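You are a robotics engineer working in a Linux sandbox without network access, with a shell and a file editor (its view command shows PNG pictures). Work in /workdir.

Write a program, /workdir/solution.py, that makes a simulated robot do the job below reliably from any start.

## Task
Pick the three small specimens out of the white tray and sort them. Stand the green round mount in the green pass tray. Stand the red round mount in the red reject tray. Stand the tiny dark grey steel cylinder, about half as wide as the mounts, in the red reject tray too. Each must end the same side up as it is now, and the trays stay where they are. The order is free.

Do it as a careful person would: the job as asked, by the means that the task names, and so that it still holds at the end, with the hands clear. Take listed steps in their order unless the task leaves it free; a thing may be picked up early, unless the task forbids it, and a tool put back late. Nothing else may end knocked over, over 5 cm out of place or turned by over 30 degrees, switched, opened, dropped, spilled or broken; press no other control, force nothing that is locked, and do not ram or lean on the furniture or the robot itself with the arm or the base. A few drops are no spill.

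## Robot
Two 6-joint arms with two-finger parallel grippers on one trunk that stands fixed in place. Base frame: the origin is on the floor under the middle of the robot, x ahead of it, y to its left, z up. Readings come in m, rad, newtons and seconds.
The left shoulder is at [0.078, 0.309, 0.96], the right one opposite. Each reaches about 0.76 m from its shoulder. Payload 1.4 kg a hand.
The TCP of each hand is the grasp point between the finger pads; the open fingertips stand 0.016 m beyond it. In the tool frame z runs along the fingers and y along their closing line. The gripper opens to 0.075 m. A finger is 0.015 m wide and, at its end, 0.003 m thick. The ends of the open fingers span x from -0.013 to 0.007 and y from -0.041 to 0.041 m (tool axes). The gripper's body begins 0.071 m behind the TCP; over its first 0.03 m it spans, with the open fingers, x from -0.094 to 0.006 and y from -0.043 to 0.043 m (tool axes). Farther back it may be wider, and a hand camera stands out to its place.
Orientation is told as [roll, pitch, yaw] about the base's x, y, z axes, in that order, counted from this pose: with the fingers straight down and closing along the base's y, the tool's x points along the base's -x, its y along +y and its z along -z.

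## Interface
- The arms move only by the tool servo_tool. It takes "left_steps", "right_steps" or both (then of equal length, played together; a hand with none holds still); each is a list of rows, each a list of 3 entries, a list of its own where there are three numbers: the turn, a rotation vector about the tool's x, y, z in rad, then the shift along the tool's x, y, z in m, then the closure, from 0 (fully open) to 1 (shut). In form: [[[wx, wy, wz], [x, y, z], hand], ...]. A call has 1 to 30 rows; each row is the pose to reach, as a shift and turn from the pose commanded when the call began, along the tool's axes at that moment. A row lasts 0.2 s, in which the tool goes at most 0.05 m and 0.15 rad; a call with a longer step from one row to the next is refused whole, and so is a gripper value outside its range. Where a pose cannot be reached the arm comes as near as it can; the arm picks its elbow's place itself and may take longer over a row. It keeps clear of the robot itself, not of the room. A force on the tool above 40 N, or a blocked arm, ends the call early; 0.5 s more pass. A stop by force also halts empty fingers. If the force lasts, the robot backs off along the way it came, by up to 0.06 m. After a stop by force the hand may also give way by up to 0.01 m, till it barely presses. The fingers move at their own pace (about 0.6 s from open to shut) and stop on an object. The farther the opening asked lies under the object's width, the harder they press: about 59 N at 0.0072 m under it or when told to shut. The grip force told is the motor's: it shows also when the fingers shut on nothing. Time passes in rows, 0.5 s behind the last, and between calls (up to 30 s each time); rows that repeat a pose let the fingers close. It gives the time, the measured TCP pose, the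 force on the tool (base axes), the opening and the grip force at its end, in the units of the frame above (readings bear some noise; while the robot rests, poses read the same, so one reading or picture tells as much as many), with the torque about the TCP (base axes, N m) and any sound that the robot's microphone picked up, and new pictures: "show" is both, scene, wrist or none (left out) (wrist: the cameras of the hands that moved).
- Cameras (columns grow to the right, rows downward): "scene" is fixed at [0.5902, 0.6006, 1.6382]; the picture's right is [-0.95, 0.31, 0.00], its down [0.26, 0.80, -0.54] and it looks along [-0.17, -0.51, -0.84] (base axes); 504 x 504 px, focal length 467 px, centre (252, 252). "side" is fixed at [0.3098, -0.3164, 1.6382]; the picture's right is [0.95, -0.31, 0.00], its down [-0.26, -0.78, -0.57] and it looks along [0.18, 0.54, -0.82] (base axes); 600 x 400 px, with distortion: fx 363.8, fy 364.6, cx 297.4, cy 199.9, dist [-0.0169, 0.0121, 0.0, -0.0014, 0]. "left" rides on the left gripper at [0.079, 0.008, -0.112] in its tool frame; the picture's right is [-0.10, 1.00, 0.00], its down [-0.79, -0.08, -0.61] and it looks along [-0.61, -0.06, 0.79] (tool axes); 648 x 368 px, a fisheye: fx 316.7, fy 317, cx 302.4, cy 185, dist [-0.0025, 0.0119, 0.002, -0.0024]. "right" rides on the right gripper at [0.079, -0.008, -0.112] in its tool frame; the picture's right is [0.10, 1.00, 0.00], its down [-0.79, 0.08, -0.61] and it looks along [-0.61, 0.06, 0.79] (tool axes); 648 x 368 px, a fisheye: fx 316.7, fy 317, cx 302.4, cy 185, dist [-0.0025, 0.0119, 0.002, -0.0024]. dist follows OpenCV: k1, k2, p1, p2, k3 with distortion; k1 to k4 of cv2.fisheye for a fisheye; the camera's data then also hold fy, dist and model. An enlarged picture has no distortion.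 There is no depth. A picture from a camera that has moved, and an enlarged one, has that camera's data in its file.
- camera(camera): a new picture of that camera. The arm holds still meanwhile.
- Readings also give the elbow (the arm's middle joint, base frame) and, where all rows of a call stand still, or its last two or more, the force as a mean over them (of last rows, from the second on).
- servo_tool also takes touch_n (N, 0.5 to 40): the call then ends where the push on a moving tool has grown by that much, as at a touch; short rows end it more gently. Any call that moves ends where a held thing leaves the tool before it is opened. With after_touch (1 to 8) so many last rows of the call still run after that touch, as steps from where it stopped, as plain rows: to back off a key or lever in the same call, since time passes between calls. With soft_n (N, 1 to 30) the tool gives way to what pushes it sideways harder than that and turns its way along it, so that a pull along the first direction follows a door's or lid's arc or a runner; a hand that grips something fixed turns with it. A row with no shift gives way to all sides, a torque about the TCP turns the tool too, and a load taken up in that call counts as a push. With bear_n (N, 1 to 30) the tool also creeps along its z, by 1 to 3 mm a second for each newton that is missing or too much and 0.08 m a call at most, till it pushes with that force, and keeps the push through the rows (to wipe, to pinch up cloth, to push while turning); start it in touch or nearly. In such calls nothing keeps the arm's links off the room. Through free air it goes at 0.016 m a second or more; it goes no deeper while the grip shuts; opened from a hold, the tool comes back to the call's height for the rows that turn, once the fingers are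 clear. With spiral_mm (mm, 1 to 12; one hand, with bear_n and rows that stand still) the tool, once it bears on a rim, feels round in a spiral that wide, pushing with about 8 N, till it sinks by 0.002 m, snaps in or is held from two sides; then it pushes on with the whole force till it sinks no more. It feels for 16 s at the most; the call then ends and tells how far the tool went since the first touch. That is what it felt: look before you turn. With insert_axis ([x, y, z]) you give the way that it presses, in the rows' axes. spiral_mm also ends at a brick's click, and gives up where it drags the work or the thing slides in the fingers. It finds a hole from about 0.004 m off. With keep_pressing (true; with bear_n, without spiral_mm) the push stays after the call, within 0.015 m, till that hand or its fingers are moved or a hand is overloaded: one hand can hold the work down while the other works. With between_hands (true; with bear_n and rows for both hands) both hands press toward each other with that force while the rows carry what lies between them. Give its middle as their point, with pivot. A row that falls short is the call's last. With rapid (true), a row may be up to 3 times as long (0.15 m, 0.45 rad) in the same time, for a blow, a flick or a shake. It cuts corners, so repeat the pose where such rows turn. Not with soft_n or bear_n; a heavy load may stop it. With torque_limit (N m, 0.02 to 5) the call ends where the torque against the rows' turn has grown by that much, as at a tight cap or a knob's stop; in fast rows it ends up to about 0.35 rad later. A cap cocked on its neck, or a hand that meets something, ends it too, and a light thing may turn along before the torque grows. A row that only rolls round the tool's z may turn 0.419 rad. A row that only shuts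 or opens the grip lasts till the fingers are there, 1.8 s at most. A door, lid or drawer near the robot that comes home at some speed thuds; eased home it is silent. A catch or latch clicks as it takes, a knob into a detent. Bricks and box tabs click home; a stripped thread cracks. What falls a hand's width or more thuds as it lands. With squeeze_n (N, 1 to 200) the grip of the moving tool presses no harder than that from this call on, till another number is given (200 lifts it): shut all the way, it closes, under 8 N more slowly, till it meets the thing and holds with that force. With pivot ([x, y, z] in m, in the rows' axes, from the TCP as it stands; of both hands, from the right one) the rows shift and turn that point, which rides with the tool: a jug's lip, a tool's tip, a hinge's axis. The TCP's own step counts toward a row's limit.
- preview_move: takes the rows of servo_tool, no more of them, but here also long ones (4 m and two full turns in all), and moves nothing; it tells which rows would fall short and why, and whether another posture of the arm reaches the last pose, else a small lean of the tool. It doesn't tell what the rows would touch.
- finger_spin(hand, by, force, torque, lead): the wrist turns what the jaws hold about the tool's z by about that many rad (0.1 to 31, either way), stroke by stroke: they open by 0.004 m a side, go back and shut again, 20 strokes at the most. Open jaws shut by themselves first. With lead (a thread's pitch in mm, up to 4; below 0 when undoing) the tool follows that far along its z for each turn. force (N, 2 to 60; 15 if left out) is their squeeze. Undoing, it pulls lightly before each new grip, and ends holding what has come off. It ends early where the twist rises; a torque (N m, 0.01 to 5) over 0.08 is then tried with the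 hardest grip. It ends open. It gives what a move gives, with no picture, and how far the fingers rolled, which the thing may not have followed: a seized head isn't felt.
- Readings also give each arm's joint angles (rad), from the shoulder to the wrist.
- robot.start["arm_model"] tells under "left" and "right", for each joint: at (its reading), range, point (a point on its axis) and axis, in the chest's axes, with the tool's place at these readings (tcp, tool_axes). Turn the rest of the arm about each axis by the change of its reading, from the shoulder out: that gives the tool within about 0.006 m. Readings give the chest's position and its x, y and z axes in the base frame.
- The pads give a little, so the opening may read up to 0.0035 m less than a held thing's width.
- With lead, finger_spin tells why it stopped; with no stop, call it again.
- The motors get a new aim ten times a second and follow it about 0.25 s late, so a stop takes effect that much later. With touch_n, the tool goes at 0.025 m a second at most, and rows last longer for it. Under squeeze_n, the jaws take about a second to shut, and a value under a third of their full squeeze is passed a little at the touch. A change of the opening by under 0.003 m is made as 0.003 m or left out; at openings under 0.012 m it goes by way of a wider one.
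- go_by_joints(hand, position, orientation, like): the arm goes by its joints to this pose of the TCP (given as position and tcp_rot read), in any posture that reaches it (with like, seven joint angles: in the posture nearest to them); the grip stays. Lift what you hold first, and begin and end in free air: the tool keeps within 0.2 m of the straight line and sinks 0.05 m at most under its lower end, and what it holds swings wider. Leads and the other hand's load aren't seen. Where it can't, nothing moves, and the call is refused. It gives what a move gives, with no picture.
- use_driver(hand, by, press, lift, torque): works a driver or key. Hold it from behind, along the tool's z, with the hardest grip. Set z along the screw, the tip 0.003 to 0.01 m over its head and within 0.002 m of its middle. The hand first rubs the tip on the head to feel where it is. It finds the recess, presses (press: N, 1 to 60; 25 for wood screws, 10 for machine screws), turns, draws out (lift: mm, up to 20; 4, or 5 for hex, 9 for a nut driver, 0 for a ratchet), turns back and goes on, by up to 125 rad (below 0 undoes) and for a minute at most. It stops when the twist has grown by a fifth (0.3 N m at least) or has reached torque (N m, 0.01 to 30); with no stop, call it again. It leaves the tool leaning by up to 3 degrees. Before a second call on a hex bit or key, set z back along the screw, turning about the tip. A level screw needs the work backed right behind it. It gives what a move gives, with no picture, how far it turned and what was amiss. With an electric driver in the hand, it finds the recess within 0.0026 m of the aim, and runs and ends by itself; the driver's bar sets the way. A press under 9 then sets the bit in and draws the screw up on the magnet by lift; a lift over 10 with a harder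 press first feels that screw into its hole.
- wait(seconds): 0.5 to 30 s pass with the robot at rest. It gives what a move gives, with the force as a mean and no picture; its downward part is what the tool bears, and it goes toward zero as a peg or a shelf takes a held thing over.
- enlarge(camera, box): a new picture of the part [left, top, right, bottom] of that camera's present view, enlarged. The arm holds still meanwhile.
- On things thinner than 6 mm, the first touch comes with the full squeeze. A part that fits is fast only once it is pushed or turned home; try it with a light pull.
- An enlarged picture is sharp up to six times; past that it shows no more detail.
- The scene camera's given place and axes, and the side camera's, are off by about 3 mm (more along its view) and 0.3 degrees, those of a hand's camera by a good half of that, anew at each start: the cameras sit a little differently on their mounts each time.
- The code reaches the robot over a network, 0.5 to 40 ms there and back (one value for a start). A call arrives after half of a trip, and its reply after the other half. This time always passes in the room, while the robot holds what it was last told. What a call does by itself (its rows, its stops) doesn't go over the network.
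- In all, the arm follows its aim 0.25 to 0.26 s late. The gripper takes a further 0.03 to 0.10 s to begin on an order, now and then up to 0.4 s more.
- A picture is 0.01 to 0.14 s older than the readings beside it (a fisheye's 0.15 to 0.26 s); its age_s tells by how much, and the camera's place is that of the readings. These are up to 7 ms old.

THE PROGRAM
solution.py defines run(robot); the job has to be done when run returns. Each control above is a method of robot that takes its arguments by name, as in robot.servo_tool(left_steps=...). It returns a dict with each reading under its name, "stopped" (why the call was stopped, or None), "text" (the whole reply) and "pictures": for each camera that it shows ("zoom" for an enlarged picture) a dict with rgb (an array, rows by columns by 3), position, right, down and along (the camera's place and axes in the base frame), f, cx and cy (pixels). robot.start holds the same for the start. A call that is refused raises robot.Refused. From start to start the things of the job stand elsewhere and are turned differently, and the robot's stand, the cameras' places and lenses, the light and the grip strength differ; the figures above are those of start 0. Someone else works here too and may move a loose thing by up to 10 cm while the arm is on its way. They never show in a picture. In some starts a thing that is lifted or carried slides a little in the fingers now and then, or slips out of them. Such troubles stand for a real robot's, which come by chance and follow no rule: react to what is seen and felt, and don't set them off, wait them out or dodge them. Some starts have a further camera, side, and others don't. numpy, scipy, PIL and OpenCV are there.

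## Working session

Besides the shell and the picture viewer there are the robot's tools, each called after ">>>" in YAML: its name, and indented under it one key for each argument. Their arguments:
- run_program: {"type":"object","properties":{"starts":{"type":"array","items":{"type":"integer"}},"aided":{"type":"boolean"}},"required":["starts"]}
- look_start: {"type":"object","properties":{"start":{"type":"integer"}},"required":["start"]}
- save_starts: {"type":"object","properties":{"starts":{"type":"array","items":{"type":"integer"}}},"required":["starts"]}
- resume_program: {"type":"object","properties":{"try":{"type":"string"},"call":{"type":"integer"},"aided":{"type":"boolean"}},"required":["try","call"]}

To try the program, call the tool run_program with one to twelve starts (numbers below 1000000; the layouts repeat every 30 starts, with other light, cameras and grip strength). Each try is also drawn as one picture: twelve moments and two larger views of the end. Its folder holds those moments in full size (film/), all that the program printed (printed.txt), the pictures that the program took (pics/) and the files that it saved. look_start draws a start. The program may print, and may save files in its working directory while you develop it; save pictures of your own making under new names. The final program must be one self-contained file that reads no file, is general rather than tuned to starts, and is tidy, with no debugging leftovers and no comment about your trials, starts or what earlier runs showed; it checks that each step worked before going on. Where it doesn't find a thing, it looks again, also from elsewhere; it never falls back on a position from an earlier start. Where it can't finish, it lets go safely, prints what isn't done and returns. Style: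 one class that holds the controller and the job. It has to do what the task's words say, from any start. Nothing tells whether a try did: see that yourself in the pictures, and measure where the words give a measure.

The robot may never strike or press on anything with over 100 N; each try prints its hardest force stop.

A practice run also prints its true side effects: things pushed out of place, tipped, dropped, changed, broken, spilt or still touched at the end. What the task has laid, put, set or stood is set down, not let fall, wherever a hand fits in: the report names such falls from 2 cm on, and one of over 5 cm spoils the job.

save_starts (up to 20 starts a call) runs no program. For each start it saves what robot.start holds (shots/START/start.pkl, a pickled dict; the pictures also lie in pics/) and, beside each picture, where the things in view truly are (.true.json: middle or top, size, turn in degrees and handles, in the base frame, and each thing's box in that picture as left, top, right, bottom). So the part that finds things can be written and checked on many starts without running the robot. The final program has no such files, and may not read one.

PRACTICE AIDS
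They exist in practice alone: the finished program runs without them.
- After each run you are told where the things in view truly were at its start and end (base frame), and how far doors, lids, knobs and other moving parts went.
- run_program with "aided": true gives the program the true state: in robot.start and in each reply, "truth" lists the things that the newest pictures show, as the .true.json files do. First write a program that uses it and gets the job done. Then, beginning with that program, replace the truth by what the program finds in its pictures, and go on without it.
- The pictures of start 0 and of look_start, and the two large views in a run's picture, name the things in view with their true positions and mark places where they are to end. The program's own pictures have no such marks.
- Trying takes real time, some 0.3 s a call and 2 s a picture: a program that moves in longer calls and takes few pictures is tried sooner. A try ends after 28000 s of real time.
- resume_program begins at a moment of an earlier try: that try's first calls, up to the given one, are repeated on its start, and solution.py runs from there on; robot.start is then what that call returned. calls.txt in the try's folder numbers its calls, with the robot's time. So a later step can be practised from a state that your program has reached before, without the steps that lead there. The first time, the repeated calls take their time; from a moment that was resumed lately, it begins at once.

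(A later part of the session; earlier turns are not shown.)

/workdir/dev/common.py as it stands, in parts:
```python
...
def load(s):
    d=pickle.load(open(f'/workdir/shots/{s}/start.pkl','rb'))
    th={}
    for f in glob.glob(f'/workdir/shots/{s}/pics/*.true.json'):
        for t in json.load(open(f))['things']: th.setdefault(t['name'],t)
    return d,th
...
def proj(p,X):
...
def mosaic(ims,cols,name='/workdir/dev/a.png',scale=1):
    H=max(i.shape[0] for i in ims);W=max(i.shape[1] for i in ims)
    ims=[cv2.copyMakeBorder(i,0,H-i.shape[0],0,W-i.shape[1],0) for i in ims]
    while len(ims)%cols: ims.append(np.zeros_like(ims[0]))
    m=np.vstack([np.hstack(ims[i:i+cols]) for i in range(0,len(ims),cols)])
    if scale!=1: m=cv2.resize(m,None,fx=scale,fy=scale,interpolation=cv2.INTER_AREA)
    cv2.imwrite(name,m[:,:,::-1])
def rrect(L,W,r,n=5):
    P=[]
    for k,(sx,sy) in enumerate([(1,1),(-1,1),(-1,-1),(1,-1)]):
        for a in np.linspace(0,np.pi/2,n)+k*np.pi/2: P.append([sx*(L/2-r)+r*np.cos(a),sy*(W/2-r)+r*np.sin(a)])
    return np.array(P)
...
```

>>> run_program:
  starts: [0,2,5,10,13]
  aided: true

```text
start 0: the program ran to its end; ended at 43 s after 37 calls; force stops 0; side effects: none; picture: runs/005_start0/film.png
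truly, at the start (base frame, m): etched resin mount middle [0.523, 0.459, 0.814], turned -61.0 degrees; green pass tray middle [0.55, -0.08, 0.811], turned -163.0 degrees; polished resin mount middle [0.577, 0.407, 0.814], turned -101.0 degrees; red reject tray middle [0.52, 0.251, 0.811], turned 1.0 degrees; bolt section middle [0.53, 0.357, 0.809], turned 180.0 degrees; white mount tray middle [0.55, 0.407, 0.807], turned -90.0 degrees; spectrometer power switch middle [0.615, -0.02, 0.885], turned to 0.0 degrees (shut 0.0, open 70.0); spectrometer spark button middle [0.623, 0.2, 0.89], slid to -0.0 (shut 0.0, open 0.003); spectrometer setting sample middle [0.57, 0.727, 0.807], turned -100.0 degrees
truly, at the end (base frame, m): etched resin mount middle [0.523, 0.459, 0.814], turned -61.0 degrees; green pass tray middle [0.55, -0.08, 0.811], turned -163.0 degrees; polished resin mount middle [0.577, 0.407, 0.814], turned -101.0 degrees; red reject tray middle [0.52, 0.251, 0.811], turned 1.0 degrees; bolt section middle [0.53, 0.357, 0.809], turned 180.0 degrees; white mount tray middle [0.55, 0.407, 0.807], turned -90.0 degrees; steel test disc middle [0.543, -0.588, 0.811], turned -93.0 degrees; steel test disc middle [0.543, -0.65, 0.811], turned -109.0 degrees; steel test disc middle [0.597, -0.588, 0.811], turned -106.0 degrees; blue disc tray middle [0.57, -0.65, 0.807], turned -90.0 degrees; steel test disc middle [0.543, -0.712, 0.811], turned -90.0 degrees; steel test disc middle [0.597, -0.65, 0.811], turned -110.0 degrees; spectrometer spark button middle [0.623, 0.2, 0.89], slid to -0.0 (shut 0.0, open 0.003); spectrometer setting sample middle [0.57, 0.727, 0.807], turned -100.0 degrees; micro tester power switch middle [0.695, -0.47, 0.858], turned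 to 0.0 degrees (shut 0.0, open 70.0); steel test disc middle [0.597, -0.712, 0.811], turned -97.0 degrees
truly, parts that move: spectrometer power switch turns from 0 (shut) to 70 (open) degrees: 0 at the start, 0 to 0 on the way, 0 at the end; spectrometer spark button slides from 0 (shut) to 3 (open) mm: -0 at the start, -0 to -0 on the way, -0 at the end; micro tester power switch turns from 0 (shut) to 70 (open) degrees: 0 at the start, 0 to 0 on the way, 0 at the end; second hardness bench drawer slides from 0 (shut) to 380 (open) mm: 0 at the start, 0 to 0 on the way, 0 at the end; microscope picture button slides from 0 (shut) to 3 (open) mm: -0 at the start, -0 to -0 on the way, -0 at the end; third hardness bench drawer slides from 0 (shut) to 380 (open) mm: 0 at the start, 0 to 0 on the way, 0 at the end; micro tester start button slides from 0 (shut) to 3 (open) mm: -0 at the start, -0 to -0 on the way, -0 at the end
t 14.5 left cmd [0.4168 0.2504 0.9003] meas-cmd mm [ 1.4 -0.6 -0.6] deg [-0.1  0.  -0.2] F [3.0, -0.5, 0.1] gap 0.045 0.0 None
t 15.4 left cmd [0.4186 0.2516 0.9006] meas-cmd mm [-0.  -0.5 -1.1] deg [-0.3  0.  -0.2] F [1.6, 0.3, -1.0] gap 0.045 0.1 None
   -> err [-1.4  0.1 -0.5]
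t 16.7 left cmd [0.48   0.2515 0.8661] meas-cmd mm [-4.1 -0.9  0.5] deg [-0.1  0.2  0.4] F [-3.6, -0.1, 0.6] gap 0.045 0.1 None
t 17.6 left cmd [0.4841 0.2519 0.8645] meas-cmd mm [-2.9 -0.8 -0.5] deg [-0.   0.2  0.1] F [0.5, 0.6, 0.5] gap 0.045 0.1 None
   -> err [ 1.2  0.1 -1. ]
t 19.0 left cmd [0.4229 0.2518 0.9005] meas-cmd mm [ 3.2 -0.7 -0.8] deg [ 0.1 -0.2 -0.3] F [5.1, -0.4, -0.4] gap 0.045 0.2 None
   -> err [ 6.1  0.1 -0.3]
t 22.1 left cmd [ 0.4468 -0.0793  0.9008] meas-cmd mm [-1.   1.   3.6] deg [-0.3  0.1 -0.4] F [-5.9, 9.3, -0.9] gap 0.045 0.1 None
t 23.0 left cmd [ 0.451  -0.081   0.8964] meas-cmd mm [-1.4  0.5  2.9] deg [-0.4  0.1 -0.5] F [-2.3, 4.9, -0.5] gap 0.045 0.1 None
   -> err [-0.4 -0.5 -0.7]
t 24.5 left cmd [ 0.5114 -0.0805  0.8621] meas-cmd mm [-1.6 -1.1  5.2] deg [-0.6 -0.6  0.2] F [1.0, -2.1, -0.2] gap 0.045 0.1 None
t 25.4 left cmd [ 0.5116 -0.0789  0.8598] meas-cmd mm [-0.9 -1.5  5.9] deg [-0.8 -0.6  0.1] F [-5.5, 4.7, -0.3] gap 0.045 0.0 None
   -> err [ 0.7 -0.4  0.7]
t 26.8 left cmd [ 0.4509 -0.0785  0.8941] meas-cmd mm [-0.  -0.2 -4. ] deg [ 0.4  0.7 -0.4] F [3.0, -3.3, 0.6] gap 0.045 0.1 None
   -> err [ 0.9  1.3 -9.9]
t 31.3 left cmd [0.28   0.4502 0.974 ] meas-cmd mm [-1.3 -1.2 -1. ] deg [0.2 0.3 0.3] F [-1.1, -3.0, -2.3] gap 0.045 0.0 None
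   -> err [-1.3 -1.   3. ]
t 34.8 right cmd [ 0.4532 -0.0824  0.9008] meas-cmd mm [ 0.5 -0.6  0.6] deg [ 0.4 -0.2  0.2] F [-0.7, -1.9, -1.0] gap 0.045 0.0 None
t 35.7 right cmd [ 0.4495 -0.0794  0.8994] meas-cmd mm [ 1.1 -0.2  1.1] deg [ 0.2 -0.4  0.1] F [-2.4, -3.7, -0.8] gap 0.045 0.1 None
   -> err [0.6 0.4 0.5]
t 37.0 right cmd [ 0.5089 -0.0798  0.8639] meas-cmd mm [-5.4  0.1  0.9] deg [-0.1  0.1 -0.2] F [-4.9, -3.0, 0.1] gap 0.045 0.1 None
t 38.0 right cmd [ 0.5154 -0.0801  0.8641] meas-cmd mm [-3.3  1.   1.8] deg [ 0.1  0.  -0.1] F [-4.0, -1.5, 0.7] gap 0.045 0.0 None
   -> err [2.1 0.9 0.9]
t 39.3 right cmd [ 0.4533 -0.081   0.8982] meas-cmd mm [ 3.6  0.9 -1.5] deg [ 0.2 -0.1  0.3] F [5.7, 3.2, -0.6] gap 0.045 0.1 None
   -> err [ 6.9 -0.1 -3.3]
t 42.9 right cmd [ 0.2764 -0.4509  0.9715] meas-cmd mm [-0.6 -0.4 -1.8] deg [-0.3  0.1 -0.1] F [-0.3, 2.6, -2.1] gap 0.045 0.1 None
   -> err [-4.2 -1.3 -0.3]

start 2: the program ran to its end; ended at 48 s after 45 calls; force stops 0; side effects: none; picture: runs/005_start2/film.png
truly, at the start (base frame, m): etched resin mount middle [0.423, 0.121, 0.814], turned -61.0 degrees; green pass tray middle [0.513, -0.364, 0.811], turned 136.0 degrees; polished resin mount middle [0.477, 0.069, 0.814], turned -101.0 degrees; red reject tray middle [0.436, -0.126, 0.811], turned 50.0 degrees; bolt section middle [0.43, 0.019, 0.809], turned 180.0 degrees; spectrometer setting sample middle [0.47, 0.389, 0.807], turned -100.0 degrees; spectrometer power switch middle [0.515, -0.07, 0.885], turned to 0.0 degrees (shut 0.0, open 70.0); white mount tray middle [0.45, 0.069, 0.807], turned -90.0 degrees; micro tester start button middle [0.603, -0.43, 0.865], slid to -0.0 (shut 0.0, open 0.003); spectrometer spark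 button middle [0.523, 0.15, 0.89], slid to -0.0 (shut 0.0, open 0.003); third hardness bench drawer middle [0.54, -0.36, 0.665], slid to 0.0 (shut 0.0, open 0.38); micro tester power switch middle [0.595, -0.52, 0.858], turned to 0.0 degrees (shut 0.0, open 70.0); second hardness bench drawer middle [0.54, 0.26, 0.665], slid to 0.0 (shut 0.0, open 0.38)
truly, at the end (base frame, m): etched resin mount middle [0.423, 0.121, 0.814], turned -61.0 degrees; green pass tray middle [0.513, -0.364, 0.811], turned 136.0 degrees; polished resin mount middle [0.477, 0.069, 0.814], turned -101.0 degrees; red reject tray middle [0.436, -0.126, 0.811], turned 50.0 degrees; bolt section middle [0.43, 0.019, 0.809], turned 180.0 degrees; spectrometer setting sample middle [0.47, 0.389, 0.807], turned -100.0 degrees; steel test disc middle [0.443, -0.638, 0.811], turned -93.0 degrees; steel test disc middle [0.497, -0.638, 0.811], turned -106.0 degrees; steel test disc middle [0.443, -0.7, 0.811], turned -109.0 degrees; micro tester start button middle [0.603, -0.43, 0.865], slid to -0.0 (shut 0.0, open 0.003); micro tester power switch middle [0.595, -0.52, 0.858], turned to 0.0 degrees (shut 0.0, open 70.0); blue disc tray middle [0.47, -0.7, 0.807], turned -90.0 degrees; steel test disc middle [0.497, -0.7, 0.811], turned -110.0 degrees; steel test disc middle [0.443, -0.762, 0.811], turned -90.0 degrees; spectrometer spark button middle [0.523, 0.15, 0.89], slid to -0.0 (shut 0.0, open 0.003); steel test disc middle [0.497, -0.762, 0.811], turned -97.0 degrees
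truly, parts that move: spectrometer power switch turns from 0 (shut) to 70 (open) degrees: 0 at the start, 0 to 0 on the way, 0 at the end; micro tester start button slides from 0 (shut) to 3 (open) mm: -0 at the start, -0 to -0 on the way, -0 at the end; spectrometer spark button slides from 0 (shut) to 3 (open) mm: -0 at the start, -0 to -0 on the way, -0 at the end; third hardness bench drawer slides from 0 (shut) to 380 (open) mm: 0 at the start, 0 to 0 on the way, 0 at the end; micro tester power switch turns from 0 (shut) to 70 (open) degrees: 0 at the start, 0 to 0 on the way, 0 at the end; second hardness bench drawer slides from 0 (shut) to 380 (open) mm: 0 at the start, 0 to 0 on the way, 0 at the end; microscope picture button slides from 0 (shut) to 3 (open) mm: -0 at the start, -0 to -0 on the way, -0 at the end; diamond plunger slides from 0 (shut) to 35 (open) mm: 0 at the start, 0 to 0 on the way, 0 at the end
 [0.2795 0.452  0.9725] meas-cmd mm [-1.8 -0.7 -1.5] deg [-0.   0.2  0.1] F [0.0, -2.2, -1.4] gap 0.0451 0.1 None
   -> err [-2.3  1.3  1. ]
t 25.6 right cmd [ 0.4131 -0.3643  0.8983] meas-cmd mm [-4.6 -0.3 -1.7] deg [0.2 0.5 0.3] F [-3.0, -0.4, 0.0] gap 0.0451 0.0 None
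t 26.5 right cmd [ 0.4176 -0.3637  0.9017] meas-cmd mm [-4.  -1.2 -1. ] deg [0.2 0.4 0.3] F [-3.5, 0.7, 0.5] gap 0.0451 0.0 None
   -> err [ 0.6 -0.9  0.7]
t 27.9 right cmd [ 0.477  -0.3628  0.866 ] meas-cmd mm [-4.5 -0.1 -0. ] deg [-0.   0.5  0.2] F [-4.2, 0.0, 0.4] gap 0.0451 0.0 None
t 28.8 right cmd [ 0.4775 -0.3639  0.865 ] meas-cmd mm [-0.4 -0.6  2.6] deg [-0.2  0.   0.3] F [-0.8, 0.6, 0.7] gap 0.0451 0.0 None
   -> err [ 4.1 -0.5  2.6]
t 30.1 right cmd [ 0.4134 -0.3634  0.8974] meas-cmd mm [ 3.5  0.9 -0.1] deg [-0.2 -0.4 -0.3] F [3.1, 1.0, 0.5] gap 0.0451 0.0 None
   -> err [ 3.9  1.5 -2.7]
t 32.6 right cmd [ 0.3325 -0.1269  0.9001] meas-cmd mm [-1.5 -0.9 -0. ] deg [-0.   0.1  0.1] F [-1.7, -3.4, -0.9] gap 0.0451 0.1 None
t 33.6 right cmd [ 0.3375 -0.1251  0.9   ] meas-cmd mm [-3.2 -2.2 -1.6] deg [-0.3  0.5  0.1] F [-4.5, -3.7, -0.4] gap 0.0451 0.1 None
   -> err [-1.7 -1.3 -1.6]
t 34.9 right cmd [ 0.3992 -0.1238  0.8666] meas-cmd mm [-3.1 -1.5 -0. ] deg [-0.4  0.2 -0.4] F [-3.6, -2.0, -0.3] gap 0.0451 0.1 None
t 35.8 right cmd [ 0.3991 -0.1245  0.865 ] meas-cmd mm [1.9 2.1 3.9] deg [ 0.2 -0.6 -0.3] F [-0.3, -0.5, 1.4] gap 0.0451 0.2 None
   -> err [5.  3.6 3.9]
t 37.2 right cmd [ 0.3341 -0.1281  0.8961] meas-cmd mm [ 3.2  1.3 -1.3] deg [ 0.1 -0.1  0.3] F [2.7, 1.0, -0.9] gap 0.0451 0.1 None
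   -> err [ 1.3 -0.8 -5.2]
t 39.3 right cmd [0.3468 0.0677 0.9013] meas-cmd mm [ 0.1 -0.3  1.7] deg [0.3 0.1 0.2] F [-2.2, -5.4, -1.0] gap 0.0451 0.0 None
t 40.2 right cmd [0.3499 0.0693 0.8983] meas-cmd mm [-2.2 -1.6  0.9] deg [0.1 0.4 0.4] F [-1.8, -4.4, 0.8] gap 0.0451 0.0 None
   -> err [-2.3 -1.3 -0.8]
t 41.5 right cmd [0.4122 0.0706 0.8641] meas-cmd mm [-2.5 -0.9  2.9] deg [-0.1 -0.2 -0.3] F [-3.8, -4.6, 0.3] gap 0.0451 0.1 None
t 42.4 right cmd [0.4125 0.0699 0.8621] meas-cmd mm [-2.2  1.   4.9] deg [ 0.  -0.3 -0.1] F [-2.8, -2.5, 0.6] gap 0.0451 0.0 None
   -> err [0.3 1.9 2. ]
t 43.8 right cmd [0.3522 0.068  0.8951] meas-cmd mm [ 1.1  1.7 -4.9] deg [-0.   0.4  0.5] F [2.4, 4.0, -0.1] gap 0.0451 0.1 None
   -> err [ 3.3  0.7 -9.8]
t 48.1 right cmd [ 0.2789 -0.4517  0.9749] meas-cmd mm [-0.8  2.2 -3.3] deg [ 0.   0.3 -0.1] F [-0.8, 2.6, -2.7] gap 0.0451 0.0 None
   -> err [-1.9  0.5  1.6]

start 5: the program ran to its end; ended at 42 s after 37 calls; force stops 0; side effects: none; picture: runs/005_start5/film.png
truly, at the start (base frame, m): etched resin mount middle [0.473, 0.285, 0.814], turned -61.0 degrees; green pass tray middle [0.57, -0.261, 0.811], turned 38.0 degrees; polished resin mount middle [0.527, 0.233, 0.814], turned -101.0 degrees; red reject tray middle [0.485, 0.019, 0.811], turned -26.0 degrees; bolt section middle [0.48, 0.183, 0.809], turned -180.0 degrees; spectrometer power switch middle [0.565, -0.07, 0.885], turned to 0.0 degrees (shut 0.0, open 70.0); spectrometer setting sample middle [0.52, 0.553, 0.807], turned -100.0 degrees; spectrometer spark button middle [0.573, 0.15, 0.89], slid to -0.0 (shut 0.0, open 0.003); white mount tray middle [0.5, 0.233, 0.807], turned -90.0 degrees
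truly, at the end (base frame, m): etched resin mount middle [0.473, 0.285, 0.814], turned -61.0 degrees; green pass tray middle [0.57, -0.261, 0.811], turned 38.0 degrees; polished resin mount middle [0.527, 0.233, 0.814], turned -101.0 degrees; red reject tray middle [0.485, 0.019, 0.811], turned -26.0 degrees; bolt section middle [0.48, 0.183, 0.809], turned -180.0 degrees; spectrometer setting sample middle [0.52, 0.553, 0.807], turned -100.0 degrees; steel test disc middle [0.493, -0.638, 0.811], turned -93.0 degrees; white mount tray middle [0.5, 0.233, 0.807], turned -90.0 degrees; steel test disc middle [0.547, -0.638, 0.811], turned -106.0 degrees; steel test disc middle [0.493, -0.7, 0.811], turned -109.0 degrees; blue disc tray middle [0.52, -0.7, 0.807], turned -90.0 degrees; micro tester power switch middle [0.645, -0.52, 0.858], turned to 0.0 degrees (shut 0.0, open 70.0); micro tester start button middle [0.653, -0.43, 0.865], slid to -0.0 (shut 0.0, open 0.003); steel test disc middle [0.547, -0.7, 0.811], turned -110.0 degrees; steel test disc middle [0.493, -0.762, 0.811], turned -90.0 degrees; spectrometer spark button middle [0.573, 0.15, 0.89], slid to -0.0 (shut 0.0, open 0.003)
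truly, parts that move: spectrometer power switch turns from 0 (shut) to 70 (open) degrees: 0 at the start, 0 to 0 on the way, 0 at the end; spectrometer spark button slides from 0 (shut) to 3 (open) mm: -0 at the start, -0 to -0 on the way, -0 at the end; micro tester start button slides from 0 (shut) to 3 (open) mm: -0 at the start, -0 to -0 on the way, -0 at the end; micro tester power switch turns from 0 (shut) to 70 (open) degrees: 0 at the start, 0 to 0 on the way, 0 at the end; second hardness bench drawer slides from 0 (shut) to 380 (open) mm: 0 at the start, 0 to 0 on the way, 0 at the end; third hardness bench drawer slides from 0 (shut) to 380 (open) mm: 0 at the start, 0 to 0 on the way, 0 at the end; diamond plunger slides from 0 (shut) to 35 (open) mm: 0 at the start, 0 to 0 on the way, 0 at the end; micro tester turret lever turns from 0 (shut) to 60 (open) degrees: 0 at the start, 0 to 0 on the way, 0 at the end
r [ 5.4  0.9 -2.6]
t 14.6 left cmd [0.3817 0.0188 0.9002] meas-cmd mm [-0.9  0.8  1.9] deg [-0.4 -0.2 -0.2] F [-2.2, 4.7, -1.4] gap 0.045 0.0 None
t 15.5 left cmd [0.3859 0.0182 0.8981] meas-cmd mm [-0.9 -0.2  2. ] deg [-0.5 -0.1 -0.2] F [-2.3, 3.5, -0.8] gap 0.045 0.2 None
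   -> err [ 0.  -1.   0.1]
t 16.8 left cmd [0.4459 0.0192 0.863 ] meas-cmd mm [-2.7  0.8  3.2] deg [ 0.  -0.1 -0.1] F [-0.7, -0.3, 0.0] gap 0.045 0.0 None
t 17.7 left cmd [0.4477 0.0182 0.8618] meas-cmd mm [-3.5  1.6  2.6] deg [ 0.2 -0.1 -0.2] F [-3.7, 2.4, 0.0] gap 0.045 0.1 None
   -> err [-0.8  0.8 -0.6]
t 19.1 left cmd [0.3885 0.0174 0.8974] meas-cmd mm [ 2.5 -2.4 -1. ] deg [-0.4  0.1 -0.4] F [2.9, -3.5, -0.3] gap 0.045 0.0 None
   -> err [ 6.  -4.  -3.6]
t 23.0 left cmd [0.2775 0.4524 0.971 ] meas-cmd mm [-0.7 -0.8 -1.5] deg [0.  0.1 0. ] F [-0.5, -3.1, -2.7] gap 0.045 0.1 None
   -> err [-3.2  1.6 -0.5]
t 25.7 right cmd [ 0.4718 -0.2623  0.9012] meas-cmd mm [-3.5 -1.  -0.6] deg [0.2 0.6 0.4] F [-5.0, -0.6, -0.3] gap 0.045 0.0 None
t 26.6 right cmd [ 0.4735 -0.26    0.9006] meas-cmd mm [-0.6 -0.6  1.5] deg [ 0.  -0.   0.4] F [3.2, -0.5, 1.1] gap 0.045 0.1 None
   -> err [2.9 0.4 2.1]
t 28.0 right cmd [ 0.5306 -0.2604  0.8635] meas-cmd mm [-3.5  1.6  0.3] deg [-0.2  0.2 -0.2] F [-4.7, 0.7, 0.9] gap 0.045 0.0 None
t 28.9 right cmd [ 0.5335 -0.2626  0.8647] meas-cmd mm [-3.2  1.9 -0.2] deg [-0.1  0.2 -0.1] F [-2.9, 0.2, 0.0] gap 0.045 0.0 None
   -> err [ 0.3  0.3 -0.5]
t 30.2 right cmd [ 0.4732 -0.2629  0.9002] meas-cmd mm [ 3.6 -0.3 -1.2] deg [ 0.1 -0.3  0.2] F [3.9, -0.7, 1.0] gap 0.045 0.1 None
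   -> err [ 6.8 -2.2 -1. ]
t 33.0 right cmd [0.3814 0.0193 0.9012] meas-cmd mm [-0.4  0.1  1.5] deg [0.6 0.1 0.5] F [-3.9, -7.7, -1.4] gap 0.045 0.0 None
t 33.9 right cmd [0.3854 0.0189 0.8985] meas-cmd mm [-1.4  0.3  1.7] deg [0.5 0.3 0.4] F [-2.2, -3.9, 0.9] gap 0.045 0.1 None
   -> err [-1.   0.2  0.2]
t 35.2 right cmd [0.4464 0.0187 0.8633] meas-cmd mm [-3.2 -1.1  2.3] deg [-0.2  0.  -0.2] F [-4.8, -4.1, 0.1] gap 0.045 0.0 None
t 36.1 right cmd [0.4482 0.0201 0.8627] meas-cmd mm [-2.8 -0.5  2.1] deg [-0.  -0.1 -0.2] F [-4.8, -3.0, 1.1] gap 0.045 0.0 None
   -> err [ 0.4  0.6 -0.2]
t 37.4 right cmd [0.3878 0.0195 0.8979] meas-cmd mm [ 1.1  3.  -4.6] deg [0.1 0.3 0.4] F [3.7, 3.8, -0.6] gap 0.045 0.1 None
   -> err [ 3.9  3.5 -6.7]
t 41.6 right cmd [ 0.2789 -0.453   0.9746] meas-cmd mm [-0.4  0.8 -2.6] deg [-0.1  0.1 -0.3] F [-0.8, 2.7, -1.4] gap 0.045 0.0 None
   -> err [-1.5 -2.2  2. ]

start 10: the program ran to its end; ended at 48 s after 43 calls; force stops 0; side effects: none; picture: runs/005_start10/film.png
truly, at the start (base frame, m): etched resin mount middle [0.423, 0.112, 0.814], turned -61.0 degrees; green pass tray middle [0.448, -0.453, 0.811], turned -122.0 degrees; polished resin mount middle [0.477, 0.06, 0.814], turned -101.0 degrees; red reject tray middle [0.435, -0.131, 0.811], turned -163.0 degrees; bolt section middle [0.43, 0.01, 0.809], turned 180.0 degrees; white mount tray middle [0.45, 0.06, 0.807], turned -90.0 degrees; spectrometer spark button middle [0.523, 0.15, 0.89], slid to -0.0 (shut 0.0, open 0.003); spectrometer power switch middle [0.515, -0.07, 0.885], turned to 0.0 degrees (shut 0.0, open 70.0); spectrometer setting sample middle [0.47, 0.38, 0.807], turned -100.0 degrees; second hardness bench drawer middle [0.54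, 0.26, 0.665], slid to 0.0 (shut 0.0, open 0.38); micro tester start button middle [0.603, -0.43, 0.865], slid to -0.0 (shut 0.0, open 0.003); third hardness bench drawer middle [0.54, -0.36, 0.665], slid to 0.0 (shut 0.0, open 0.38)
truly, at the end (base frame, m): etched resin mount middle [0.423, 0.112, 0.814], turned -61.0 degrees; green pass tray middle [0.448, -0.453, 0.811], turned -122.0 degrees; polished resin mount middle [0.477, 0.06, 0.814], turned -101.0 degrees; red reject tray middle [0.435, -0.131, 0.811], turned -163.0 degrees; bolt section middle [0.43, 0.01, 0.809], turned 180.0 degrees; spectrometer setting sample middle [0.47, 0.38, 0.807], turned -100.0 degrees; steel test disc middle [0.443, -0.638, 0.811], turned -93.0 degrees; steel test disc middle [0.497, -0.638, 0.811], turned -106.0 degrees; steel test disc middle [0.443, -0.7, 0.811], turned -109.0 degrees; micro tester power switch middle [0.595, -0.52, 0.858], turned to 0.0 degrees (shut 0.0, open 70.0); micro tester start button middle [0.603, -0.43, 0.865], slid to -0.0 (shut 0.0, open 0.003); blue disc tray middle [0.47, -0.7, 0.807], turned -90.0 degrees; steel test disc middle [0.497, -0.7, 0.811], turned -110.0 degrees; steel test disc middle [0.443, -0.762, 0.811], turned -90.0 degrees; spectrometer spark button middle [0.523, 0.15, 0.89], slid to -0.0 (shut 0.0, open 0.003); steel test disc middle [0.497, -0.762, 0.811], turned -97.0 degrees
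truly, parts that move: spectrometer spark button slides from 0 (shut) to 3 (open) mm: -0 at the start, -0 to -0 on the way, -0 at the end; spectrometer power switch turns from 0 (shut) to 70 (open) degrees: 0 at the start, 0 to 0 on the way, 0 at the end; second hardness bench drawer slides from 0 (shut) to 380 (open) mm: 0 at the start, 0 to 0 on the way, 0 at the end; micro tester start button slides from 0 (shut) to 3 (open) mm: -0 at the start, -0 to -0 on the way, -0 at the end; third hardness bench drawer slides from 0 (shut) to 380 (open) mm: 0 at the start, 0 to 0 on the way, 0 at the end; microscope picture button slides from 0 (shut) to 3 (open) mm: -0 at the start, -0 to -0 on the way, -0 at the end; micro tester power switch turns from 0 (shut) to 70 (open) degrees: 0 at the start, 0 to 0 on the way, 0 at the end
951] meas-cmd mm [ 0.9 -0.8 -3.3] deg [ 0.2  0.5 -0.2] F [4.1, -9.7, 1.2] gap 0.0451 0.1 None
   -> err [ 0.6 -3.1 -8.2]
t 24.5 left cmd [0.2791 0.4508 0.9733] meas-cmd mm [-2.6 -0.8 -3.1] deg [0.2 0.2 0.4] F [-0.4, -3.9, -2.2] gap 0.0451 0.1 None
   -> err [-3.5  0.   0.2]
t 26.0 right cmd [ 0.3483 -0.4514  0.8994] meas-cmd mm [ 2.2 -1.   2.9] deg [-0.1 -0.6  0.4] F [0.0, -0.4, 2.6] gap 0.0451 0.2 None
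t 26.9 right cmd [ 0.3458 -0.452   0.8971] meas-cmd mm [ 1.9 -1.2  1.9] deg [-0.3 -0.3  0.1] F [-1.4, 1.3, 0.0] gap 0.0451 0.0 None
   -> err [-0.3 -0.2 -1. ]
t 28.2 right cmd [ 0.4061 -0.4518  0.8631] meas-cmd mm [-2.9  2.2 -0.7] deg [0.4 0.3 0.3] F [-3.3, 0.6, 0.7] gap 0.0451 0.1 None
t 29.1 right cmd [ 0.4109 -0.4552  0.8657] meas-cmd mm [-1.5  1.1 -0.9] deg [0.1 0.3 0.4] F [-3.3, 1.2, 1.3] gap 0.0451 0.0 None
   -> err [ 1.4 -1.1 -0.2]
t 30.5 right cmd [ 0.3495 -0.4541  0.9009] meas-cmd mm [ 2.8 -1.2  0. ] deg [-0.3 -0.1 -0.1] F [3.2, -1.3, -0.7] gap 0.0451 0.2 None
   -> err [ 4.3 -2.3  0.9]
t 33.5 right cmd [ 0.3322 -0.1298  0.9   ] meas-cmd mm [-3.1 -0.3  0.5] deg [ 0.3 -0.1  0.7] F [-1.8, -3.1, -0.9] gap 0.0451 0.0 None
t 34.4 right cmd [ 0.3381 -0.1307  0.8995] meas-cmd mm [-3.9 -1.   0.3] deg [ 0.2 -0.   0.4] F [-2.4, -1.3, -0.4] gap 0.0451 0.1 None
   -> err [-0.8 -0.7 -0.2]
t 35.7 right cmd [ 0.3989 -0.13    0.8647] meas-cmd mm [-4.1 -2.8 -0.4] deg [-0.4  0.4 -0.4] F [-5.6, -2.3, 0.7] gap 0.0451 0.1 None
t 36.6 right cmd [ 0.3991 -0.1282  0.8654] meas-cmd mm [-0.9 -1.   1.2] deg [-0.1 -0.1 -0.2] F [-1.8, -0.6, 1.0] gap 0.0451 0.0 None
   -> err [3.2 1.8 1.6]
t 38.0 right cmd [ 0.3359 -0.13    0.8988] meas-cmd mm [3.2 1.6 0.4] deg [0.2 0.  0.5] F [2.8, 0.7, 0.0] gap 0.0451 0.1 None
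   -> err [ 4.1  2.6 -0.8]
t 40.1 right cmd [0.3468 0.0584 0.8996] meas-cmd mm [-0.4 -3.   2.3] deg [0.3 0.1 0.5] F [-2.1, -5.6, -0.4] gap 0.0451 0.0 None
t 41.0 right cmd [0.3504 0.063  0.8977] meas-cmd mm [-0.4 -2.3  1.5] deg [0.4 0.1 0.3] F [-2.5, -5.9, 0.6] gap 0.0451 0.0 None
   -> err [ 0.   0.7 -0.8]
t 42.4 right cmd [0.4104 0.0623 0.8635] meas-cmd mm [-0.1 -1.8  2.3] deg [-0.4 -0.3 -0.2] F [-4.1, -4.1, 0.1] gap 0.0451 0.0 None
   -> err [0.3 0.5 0.8]
t 43.8 right cmd [0.3501 0.0618 0.8977] meas-cmd mm [ 1.6  2.4 -3.2] deg [-0.   0.3  0.3] F [1.3, 3.3, -2.2] gap 0.0451 0.0 None
   -> err [ 1.7  4.2 -5.5]
t 48.1 right cmd [ 0.2784 -0.4524  0.9732] meas-cmd mm [-1.1 -0.5 -2.1] deg [-0.2  0.1 -0.5] F [-0.3, 2.3, -2.0] gap 0.0451 0.1 None
   -> err [-2.7 -2.9  1.1]

start 13: the program ran to its end; ended at 49 s after 45 calls; force stops 0; side effects: none; picture: runs/005_start13/film.png
truly, at the start (base frame, m): etched resin mount middle [0.423, 0.372, 0.814], turned -61.0 degrees; green pass tray middle [0.429, -0.055, 0.811], turned 84.0 degrees; polished resin mount middle [0.477, 0.32, 0.814], turned -101.0 degrees; red reject tray middle [0.446, 0.111, 0.811], turned 6.0 degrees; bolt section middle [0.43, 0.27, 0.809], turned -180.0 degrees; white mount tray middle [0.45, 0.32, 0.807], turned -90.0 degrees; spectrometer power switch middle [0.515, -0.07, 0.885], turned to 0.0 degrees (shut 0.0, open 70.0); spectrometer spark button middle [0.523, 0.15, 0.89], slid to -0.0 (shut 0.0, open 0.003); spectrometer setting sample middle [0.47, 0.64, 0.807], turned -100.0 degrees; second hardness bench drawer middle [0.54, 0.26, 0.665], slid to 0.0 (shut 0.0, open 0.38); microscope picture button middle [0.603, 0.73, 0.865], slid to -0.0 (shut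 0.0, open 0.003)
truly, at the end (base frame, m): etched resin mount middle [0.423, 0.372, 0.814], turned -61.0 degrees; green pass tray middle [0.429, -0.055, 0.811], turned 84.0 degrees; polished resin mount middle [0.477, 0.32, 0.814], turned -101.0 degrees; red reject tray middle [0.446, 0.111, 0.811], turned 6.0 degrees; bolt section middle [0.43, 0.27, 0.809], turned -180.0 degrees; white mount tray middle [0.45, 0.32, 0.807], turned -90.0 degrees; steel test disc middle [0.443, -0.638, 0.811], turned -93.0 degrees; spectrometer setting sample middle [0.47, 0.64, 0.807], turned -100.0 degrees; steel test disc middle [0.497, -0.638, 0.811], turned -106.0 degrees; steel test disc middle [0.443, -0.7, 0.811], turned -109.0 degrees; micro tester start button middle [0.603, -0.43, 0.865], slid to -0.0 (shut 0.0, open 0.003); micro tester power switch middle [0.595, -0.52, 0.858], turned to 0.0 degrees (shut 0.0, open 70.0); blue disc tray middle [0.47, -0.7, 0.807], turned -90.0 degrees; steel test disc middle [0.497, -0.7, 0.811], turned -110.0 degrees; steel test disc middle [0.443, -0.762, 0.811], turned -90.0 degrees; spectrometer spark button middle [0.523, 0.15, 0.89], slid to -0.0 (shut 0.0, open 0.003)
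truly, parts that move: spectrometer power switch turns from 0 (shut) to 70 (open) degrees: 0 at the start, 0 to 0 on the way, 0 at the end; spectrometer spark button slides from 0 (shut) to 3 (open) mm: -0 at the start, -0 to -0 on the way, -0 at the end; second hardness bench drawer slides from 0 (shut) to 380 (open) mm: 0 at the start, 0 to 0 on the way, 0 at the end; microscope picture button slides from 0 (shut) to 3 (open) mm: -0 at the start, -0 to -0 on the way, -0 at the end; micro tester start button slides from 0 (shut) to 3 (open) mm: -0 at the start, -0 to -0 on the way, -0 at the end; micro tester power switch turns from 0 (shut) to 70 (open) degrees: 0 at the start, 0 to 0 on the way, 0 at the end; third hardness bench drawer slides from 0 (shut) to 380 (open) mm: 0 at the start, 0 to 0 on the way, 0 at the end
[ 0.3267 -0.0544  0.8986] meas-cmd mm [-2.   3.1  0.1] deg [-0.4  0.3 -0.3] F [-1.3, 5.3, -0.2] gap 0.0451 0.2 None
t 21.9 left cmd [ 0.331  -0.0581  0.8999] meas-cmd mm [-1.   1.7  2. ] deg [-0.4  0.2 -0.4] F [-1.8, 5.1, -1.3] gap 0.0451 0.1 None
   -> err [ 1.  -1.4  1.9]
t 23.3 left cmd [ 0.39   -0.0567  0.863 ] meas-cmd mm [-2.1  1.8  1.9] deg [ 0.3 -0.3  0.3] F [-3.1, 4.7, 0.1] gap 0.0451 0.1 None
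t 24.2 left cmd [ 0.3911 -0.0568  0.8631] meas-cmd mm [-1.9  1.   2.2] deg [ 0.3 -0.4  0.3] F [-2.8, 3.7, 1.0] gap 0.0451 0.1 None
   -> err [ 0.2 -0.8  0.3]
t 25.6 left cmd [ 0.3309 -0.056   0.8978] meas-cmd mm [ 0.6 -3.5 -3.7] deg [ 0.   0.3 -0.4] F [2.7, -2.7, 0.0] gap 0.0451 0.1 None
   -> err [ 2.5 -4.5 -5.9]
t 29.9 left cmd [0.2794 0.4535 0.9737] meas-cmd mm [-3.3 -2.   0.3] deg [0.3 0.1 0.4] F [-1.2, -3.0, -2.2] gap 0.0451 0.1 None
   -> err [-3.9  1.5  4. ]
t 33.4 right cmd [ 0.3321 -0.0554  0.8992] meas-cmd mm [-0.9  0.3 -2.1] deg [0.2 0.2 0.6] F [-2.7, -4.3, -1.0] gap 0.0451 0.0 None
t 34.4 right cmd [ 0.3299 -0.0553  0.9021] meas-cmd mm [-0.3  0.  -3.6] deg [0.1 0.4 0.5] F [-0.4, -2.0, -0.4] gap 0.0451 0.1 None
   -> err [ 0.6 -0.3 -1.5]
t 35.7 right cmd [ 0.3893 -0.055   0.8686] meas-cmd mm [-1.2 -3.5 -1.1] deg [-0.2  0.  -0.2] F [-2.7, -2.9, 0.1] gap 0.0451 0.0 None
t 36.6 right cmd [ 0.3902 -0.0515  0.8661] meas-cmd mm [ 0.4 -1.8  0.2] deg [-0.1 -0.2  0. ] F [-0.8, -0.1, 1.0] gap 0.0451 0.1 None
   -> err [1.6 1.7 1.3]
t 38.0 right cmd [ 0.3286 -0.0532  0.8998] meas-cmd mm [ 2.4  2.4 -3.1] deg [0.3 0.2 0.4] F [2.2, 1.7, -0.3] gap 0.0451 0.1 None
   -> err [ 2.   4.2 -3.3]
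t 40.0 right cmd [0.3436 0.1086 0.9031] meas-cmd mm [-2.7  0.1  3.2] deg [0.5 0.2 0.3] F [-2.2, -6.5, -1.1] gap 0.0451 0.0 None
t 40.9 right cmd [0.3487 0.1109 0.8968] meas-cmd mm [-3.8  1.   1.9] deg [0.4 0.2 0.3] F [-1.5, -3.5, -1.1] gap 0.0451 0.1 None
   -> err [-1.1  0.9 -1.3]
t 42.2 right cmd [0.4098 0.11   0.8631] meas-cmd mm [-2.7 -1.9  4.6] deg [-0.2 -0.2 -0.1] F [-1.0, -0.5, 0.5] gap 0.0451 0.0 None
t 43.1 right cmd [0.4087 0.1129 0.8604] meas-cmd mm [-2.1 -2.2  3.7] deg [-0.5 -0.3 -0.2] F [-3.4, -5.8, -0.4] gap 0.0451 0.0 None
   -> err [ 0.6 -0.3 -0.9]
t 44.5 right cmd [0.3481 0.1132 0.8963] meas-cmd mm [-0.1  3.6 -7. ] deg [-0.1  0.5  0.6] F [2.4, 5.1, 0.0] gap 0.0451 0.1 None
   -> err [  2.    5.8 -10.7]
t 49.3 right cmd [ 0.2801 -0.4536  0.977 ] meas-cmd mm [ 0.4  1.  -3.2] deg [-0.4  0.2 -0.2] F [-1.9, 2.4, -2.2] gap 0.0451 0.0 None
   -> err [ 0.5 -2.6  3.8]
```

```bash
cd /workdir/dev; cat > vis0.py <<'E'
import numpy as np, cv2
from scipy.spatial.transform import Rotation as Rot
from scipy.ndimage import map_coordinates
from common import proj, rrect
SH={'white mount tray':(0.17,0.12,0.014,0.008,'w'),'red reject tray':(0.14,0.11,0.022,0.008,'r'),'green pass tray':(0.14,0.11,0.022,0.008,'g'),
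    'etched resin mount':(0.03,0.03,0.02,0.015,'g'),'polished resin mount':(0.03,0.03,0.02,0.015,'r'),'bolt section':(0.016,0.016,0.01,0.008,'k')}
def expm(v): return Rot.from_rotvec(v).as_matrix()
def feat(rgb,c):
    r,g,b=np.moveaxis(rgb.astype(np.float32),-1,0); s=r+g+b+30
    if c=='r': return np.clip((r-np.maximum(g,b))/s/0.3,0,1)
    if c=='g': return np.clip((g-np.maximum(r,b))/s/0.15,0,1)
    m=np.log(np.minimum(np.minimum(r,g),b)+15)
    return m if c=='w' else -np.log(np.maximum(np.maximum(r,g),b)+15)
def verts(sh,ch=0.001):
    L,W,H,r,_=sh
    out=[]
    for z,i in ((0,ch),(ch,0),(H-ch,0),(H,ch)):
        P=rrect(L-2*i,W-2*i,r-i,9); out.append(np.c_[P,np.full(len(P),z)])
    return np.vstack(out)
def outline(V,eye,n=120):
    D=V-eye; a=D.mean(0); a/=np.linalg.norm(a); u=np.cross(a,[0,1,0.01]); u/=np.linalg.norm(u); v=np.cross(a,u)
    q=np.c_[D@u,D@v]/(D@a)[:,None]
    h=cv2.convexHull((q*1000).astype(np.float32),returnPoints=False)[:,0]; h=np.r_[h,h[0]]
    U=D[h]/np.linalg.norm(D[h],axis=1)[:,None]
    s=np.r_[0,np.cumsum(np.linalg.norm(np.diff(U,axis=0),axis=1))]
    t=(np.arange(n)+.5)/n*s[-1]
    f=lambda t:np.stack([np.interp(t,s,V[h,k]) for k in range(3)],1)
    return f(t),f(t+s[-1]*1e-3)
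def moved(pic,tcp,x):
    E=expm(x[:3]); p=dict(pic)
    p['position']=tcp+x[3:6]+E@(pic['position']-tcp)
    for k in ('right','down','along'): p[k]=E@pic[k]
    return p
def world(t):
    return verts(SH[t['name']])@expm([0,0,np.radians(t['yaw'])]).T+[*t['centre'][:2],t['foot_top_z'][0]]
def samples(p,V,n):
    A,B=outline(V,p['position'],n); a=proj(p,A); d=proj(p,B)-a; N=np.c_[d[:,1],-d[:,0]]; N/=np.linalg.norm(N,axis=1)[:,None]+1e-12
    if np.sum((a-a.mean(0))*N)<0: N=-N
    return A,a,N
def look(F,P): return map_coordinates(F,[P[...,1]-.5,P[...,0]-.5],order=1,cval=np.nan)
def register(pic,tcp,things,x0=np.zeros(6)):
    Fs={c:feat(pic['rgb'],c) for c in 'rgwk'}
    B={c:cv2.GaussianBlur(F,(0,0),3) for c,F in Fs.items()}
    t=things[0]; V=world(t); A,a,N=samples(pic,V,80); c=SH[t['name']][4]
    best=[]
    g=np.radians(np.arange(-7.5,7.6,1.5))
    for e in np.stack(np.meshgrid(g,g,g),-1).reshape(-1,3):
        a=proj(moved(pic,tcp,np.r_[e,0,0,0]),A)
        best.append((np.nansum(np.clip(look(B[c],a-4*N)-look(B[c],a+4*N),-.5,.6)),*e))
    x=np.r_[max(best)[1:],0,0,0]
    sig=np.r_[[0.07]*3,[0.01]*3]
    for rad in (12,9,6,4,3,2,2):
        p=moved(pic,tcp,x); AA=[];TT=[];NN=[];WW=[]
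        for t in things:
            c=SH[t['name']][4]; A,a,N=samples(p,world(t),150 if 'tray' in t['name'] else 30)
            s=np.arange(-rad-1,rad+1.01,0.5); pr=look(cv2.GaussianBlur(Fs[c],(0,0),0.8),a[:,None]+s[None,:,None]*N[:,None])
            gr=pr[:,:-2]-pr[:,2:]; ok=np.isfinite(gr).all(1); gr=np.nan_to_num(gr)
            k=np.clip(gr.argmax(1),1,gr.shape[1]-2); i=np.arange(len(k)); l,m,r=gr[i,k-1],gr[i,k],gr[i,k+1]
            off=s[k+1]+0.5*np.clip(0.5*(l-r)/(l-2*m+r-1e-9),-1,1); ok&=m>0.08
            AA.append(A[ok]);TT.append((a+off[:,None]*N)[ok]);NN.append(N[ok])
        A,T,N=map(np.vstack,(AA,TT,NN))
        res=lambda x:np.sum((proj(moved(pic,tcp,x),A)-T)*N,1)
        for it in range(4):
            r=res(x); J=np.stack([(res(x+1e-5*np.eye(6)[k])-r)/1e-5 for k in range(6)],1)
            w=1/(1+(r/(rad/4))**2)/4
            x=x-np.linalg.solve(J.T@(w[:,None]*J)+np.diag(sig**-2.),J.T@(w*r)+x/sig**2)
    r=res(x)
    return x,np.median(abs(r)),(abs(r)<1).sum()
E
cat > t1.py <<'E'
from common import *; from vis0 import *
np.set_printoptions(precision=1,suppress=True,linewidth=200)
ims=[]
for s in (0,2,5,10,13):
    d,th=load(s); o=pickle.load(open(f'../runs/005_start{s}/out.pkl','rb'))
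    for n,r,l in o[1:]:
        h,name,k=n.split(':')
        if k=='z': continue
        pic=r['pictures'][h]; tcp=np.array(l[h+'_position'])
        things=[th[name]]+[th[m] for m in SH if m!=name and ('tray' in m or 'white' in name)]
        x,e,m=register(pic,tcp,things)
        print(s,h[0],name[:3],k,np.degrees(x[:3]),x[3:]*1000,round(e,2),m)
        im=pic['rgb'].copy(); p=moved(pic,tcp,x)
        for t in things:
            for u in samples(p,world(t),80)[1]: cv2.circle(im,tuple(np.floor(u).astype(int)),0,(255,255,0))
        if k=='0': ims.append(im[:200,100:520])
mosaic(ims,4,scale=0.9)
E
python3 t1.py
```

```text
0 l whi 0 [ 1.2  0.5 -1.5] [-3.   3.3 -3.5] 0.54 294
0 l whi 1 [ 1.2  0.4 -1.7] [-3.5  3.7 -3. ] 0.56 236
0 l red 0 [ 2.   0.6 -1.7] [-2.3  4.  -3.4] 0.39 336
0 l red 1 [ 6.1  1.4 -2.4] [-1.2 -1.5 -1.7] 0.91 89
0 l gre 0 [4.6 1.8 1.4] [-5.1  2.7  2.3] 0.73 129
0 l gre 1 [8.6 0.  0.5] [-4.7  0.7 -0.3] 0.56 83
0 r gre 0 [ 4.4 -1.6 -3.5] [-1.2  5.2  2.5] 0.42 215
0 r gre 1 [ 4.2 -2.  -3.3] [-2.5  6.5  2.6] 0.27 167
2 l whi 0 [ 3.4  1.  -0.8] [ 1.1  9.4 -7.8] 0.4 365
2 l whi 1 [ 3.2  1.1 -1.2] [-1.   7.3 -7.8] 0.46 270
2 l red 0 [ 4.1  0.3 -1.1] [  5.1  11.2 -10.7] 0.33 399
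2 l red 1 [ 4.   0.5 -1.5] [  2.   10.1 -10.7] 0.4 343
2 r gre 0 [-1.7 -2.2  1.2] [-3.3 -1.4  4.5] 0.47 261
2 r gre 1 [-1.5 -3.   0.8] [-3.7 -0.4  4. ] 0.44 147
2 r red 0 [-0.2 -1.9  1.7] [-4.3  4.8  2.2] 0.34 391
2 r red 1 [-0.4 -2.1  1.7] [-4.3  4.   3.2] 0.33 301
2 r whi 0 [-0.2 -1.5  1.6] [-5.9  5.8 -1. ] 0.38 324
2 r whi 1 [-0.4 -1.8  1.4] [-6.9  7.  -0.2] 0.31 232
5 l whi 0 [-4.5  0.5  7.3] [ 1.5  1.2 -1.8] 0.55 266
5 l whi 1 [-4.3  0.3  7.3] [ 0.9 -1.6 -1.5] 0.52 211
5 l red 0 [-3.9 -0.6  6.8] [ 4.1  2.  -2. ] 0.38 320
5 l red 1 [-3.9 -0.4  6.9] [ 2.8  1.4 -2.3] 0.44 251
5 r gre 0 [ 0.3 -0.5 -0.1] [-7.1 -1.4 -0.6] 0.27 229
5 r gre 1 [ 0.2 -1.   0. ] [-6.8  0.2  0. ] 0.22 168
5 r red 0 [-0.3 -0.5  0.1] [-5.  -1.6 -3.7] 0.32 342
5 r red 1 [-0.1 -0.6  0.3] [-5.7 -1.1 -3.1] 0.34 289
10 l whi 0 [ 2.5 -1.6  1.5] [ 4.9  5.5 -2. ] 0.44 254
10 l whi 1 [ 2.5 -0.9  1.7] [ 3.4  2.8 -1.8] 0.56 204
10 l red 0 [ 2.7 -2.6  1.3] [ 7.4  2.7 -3.8] 0.45 293
10 l red 1 [ 2.9 -2.3  1.5] [ 5.1  3.2 -4.1] 0.45 230
10 r gre 0 [-3.6 -1.1  0.9] [-3.7 -3.7  1.3] 0.52 259
10 r gre 1 [-3.4 -1.7  0.8] [-3.4 -3.5  1. ] 0.38 175
10 r red 0 [-1.3 -2.3  2. ] [-1.1  3.1  1.1] 0.44 280
10 r red 1 [-1.5 -2.4  1.8] [-1.3  2.4  1.9] 0.4 201
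10 r whi 0 [-1.3 -2.   1.4] [-2.2  5.7  0.1] 0.42 248
10 r whi 1 [-1.4 -2.1  1.7] [-4.1  5.5  1.2] 0.47 199
13 l whi 0 [-0.7  1.2 -1.6] [-1.9 -1.6 -4.5] 0.52 349
13 l whi 1 [-0.6  1.1 -1.4] [-2.3 -0.4 -4.4] 0.59 258
13 l red 0 [ 1.2  1.9 -1.8] [-1.8  4.1 -4.8] 0.42 353
13 l red 1 [ 0.9  1.7 -1.9] [-1.7  4.6 -5.4] 0.53 276
13 l gre 0 [ 2.2  1.9 -1.4] [ 0.4  7.5 -6.3] 0.43 305
13 l gre 1 [ 1.9  1.8 -1.8] [-1.9  5.9 -6.5] 0.39 254
13 r gre 0 [ 1.  -0.3 -1. ] [-2.4 -2.2  0.8] 0.45 333
13 r gre 1 [ 0.8 -0.3 -1.1] [-3.9 -3.4  0.9] 0.46 295
13 r red 0 [ 0.7 -0.3 -1. ] [-3.2 -1.  -1.5] 0.38 356
13 r red 1 [ 0.7 -0.6 -1.1] [-2.8 -2.2 -1.4] 0.5 290
```

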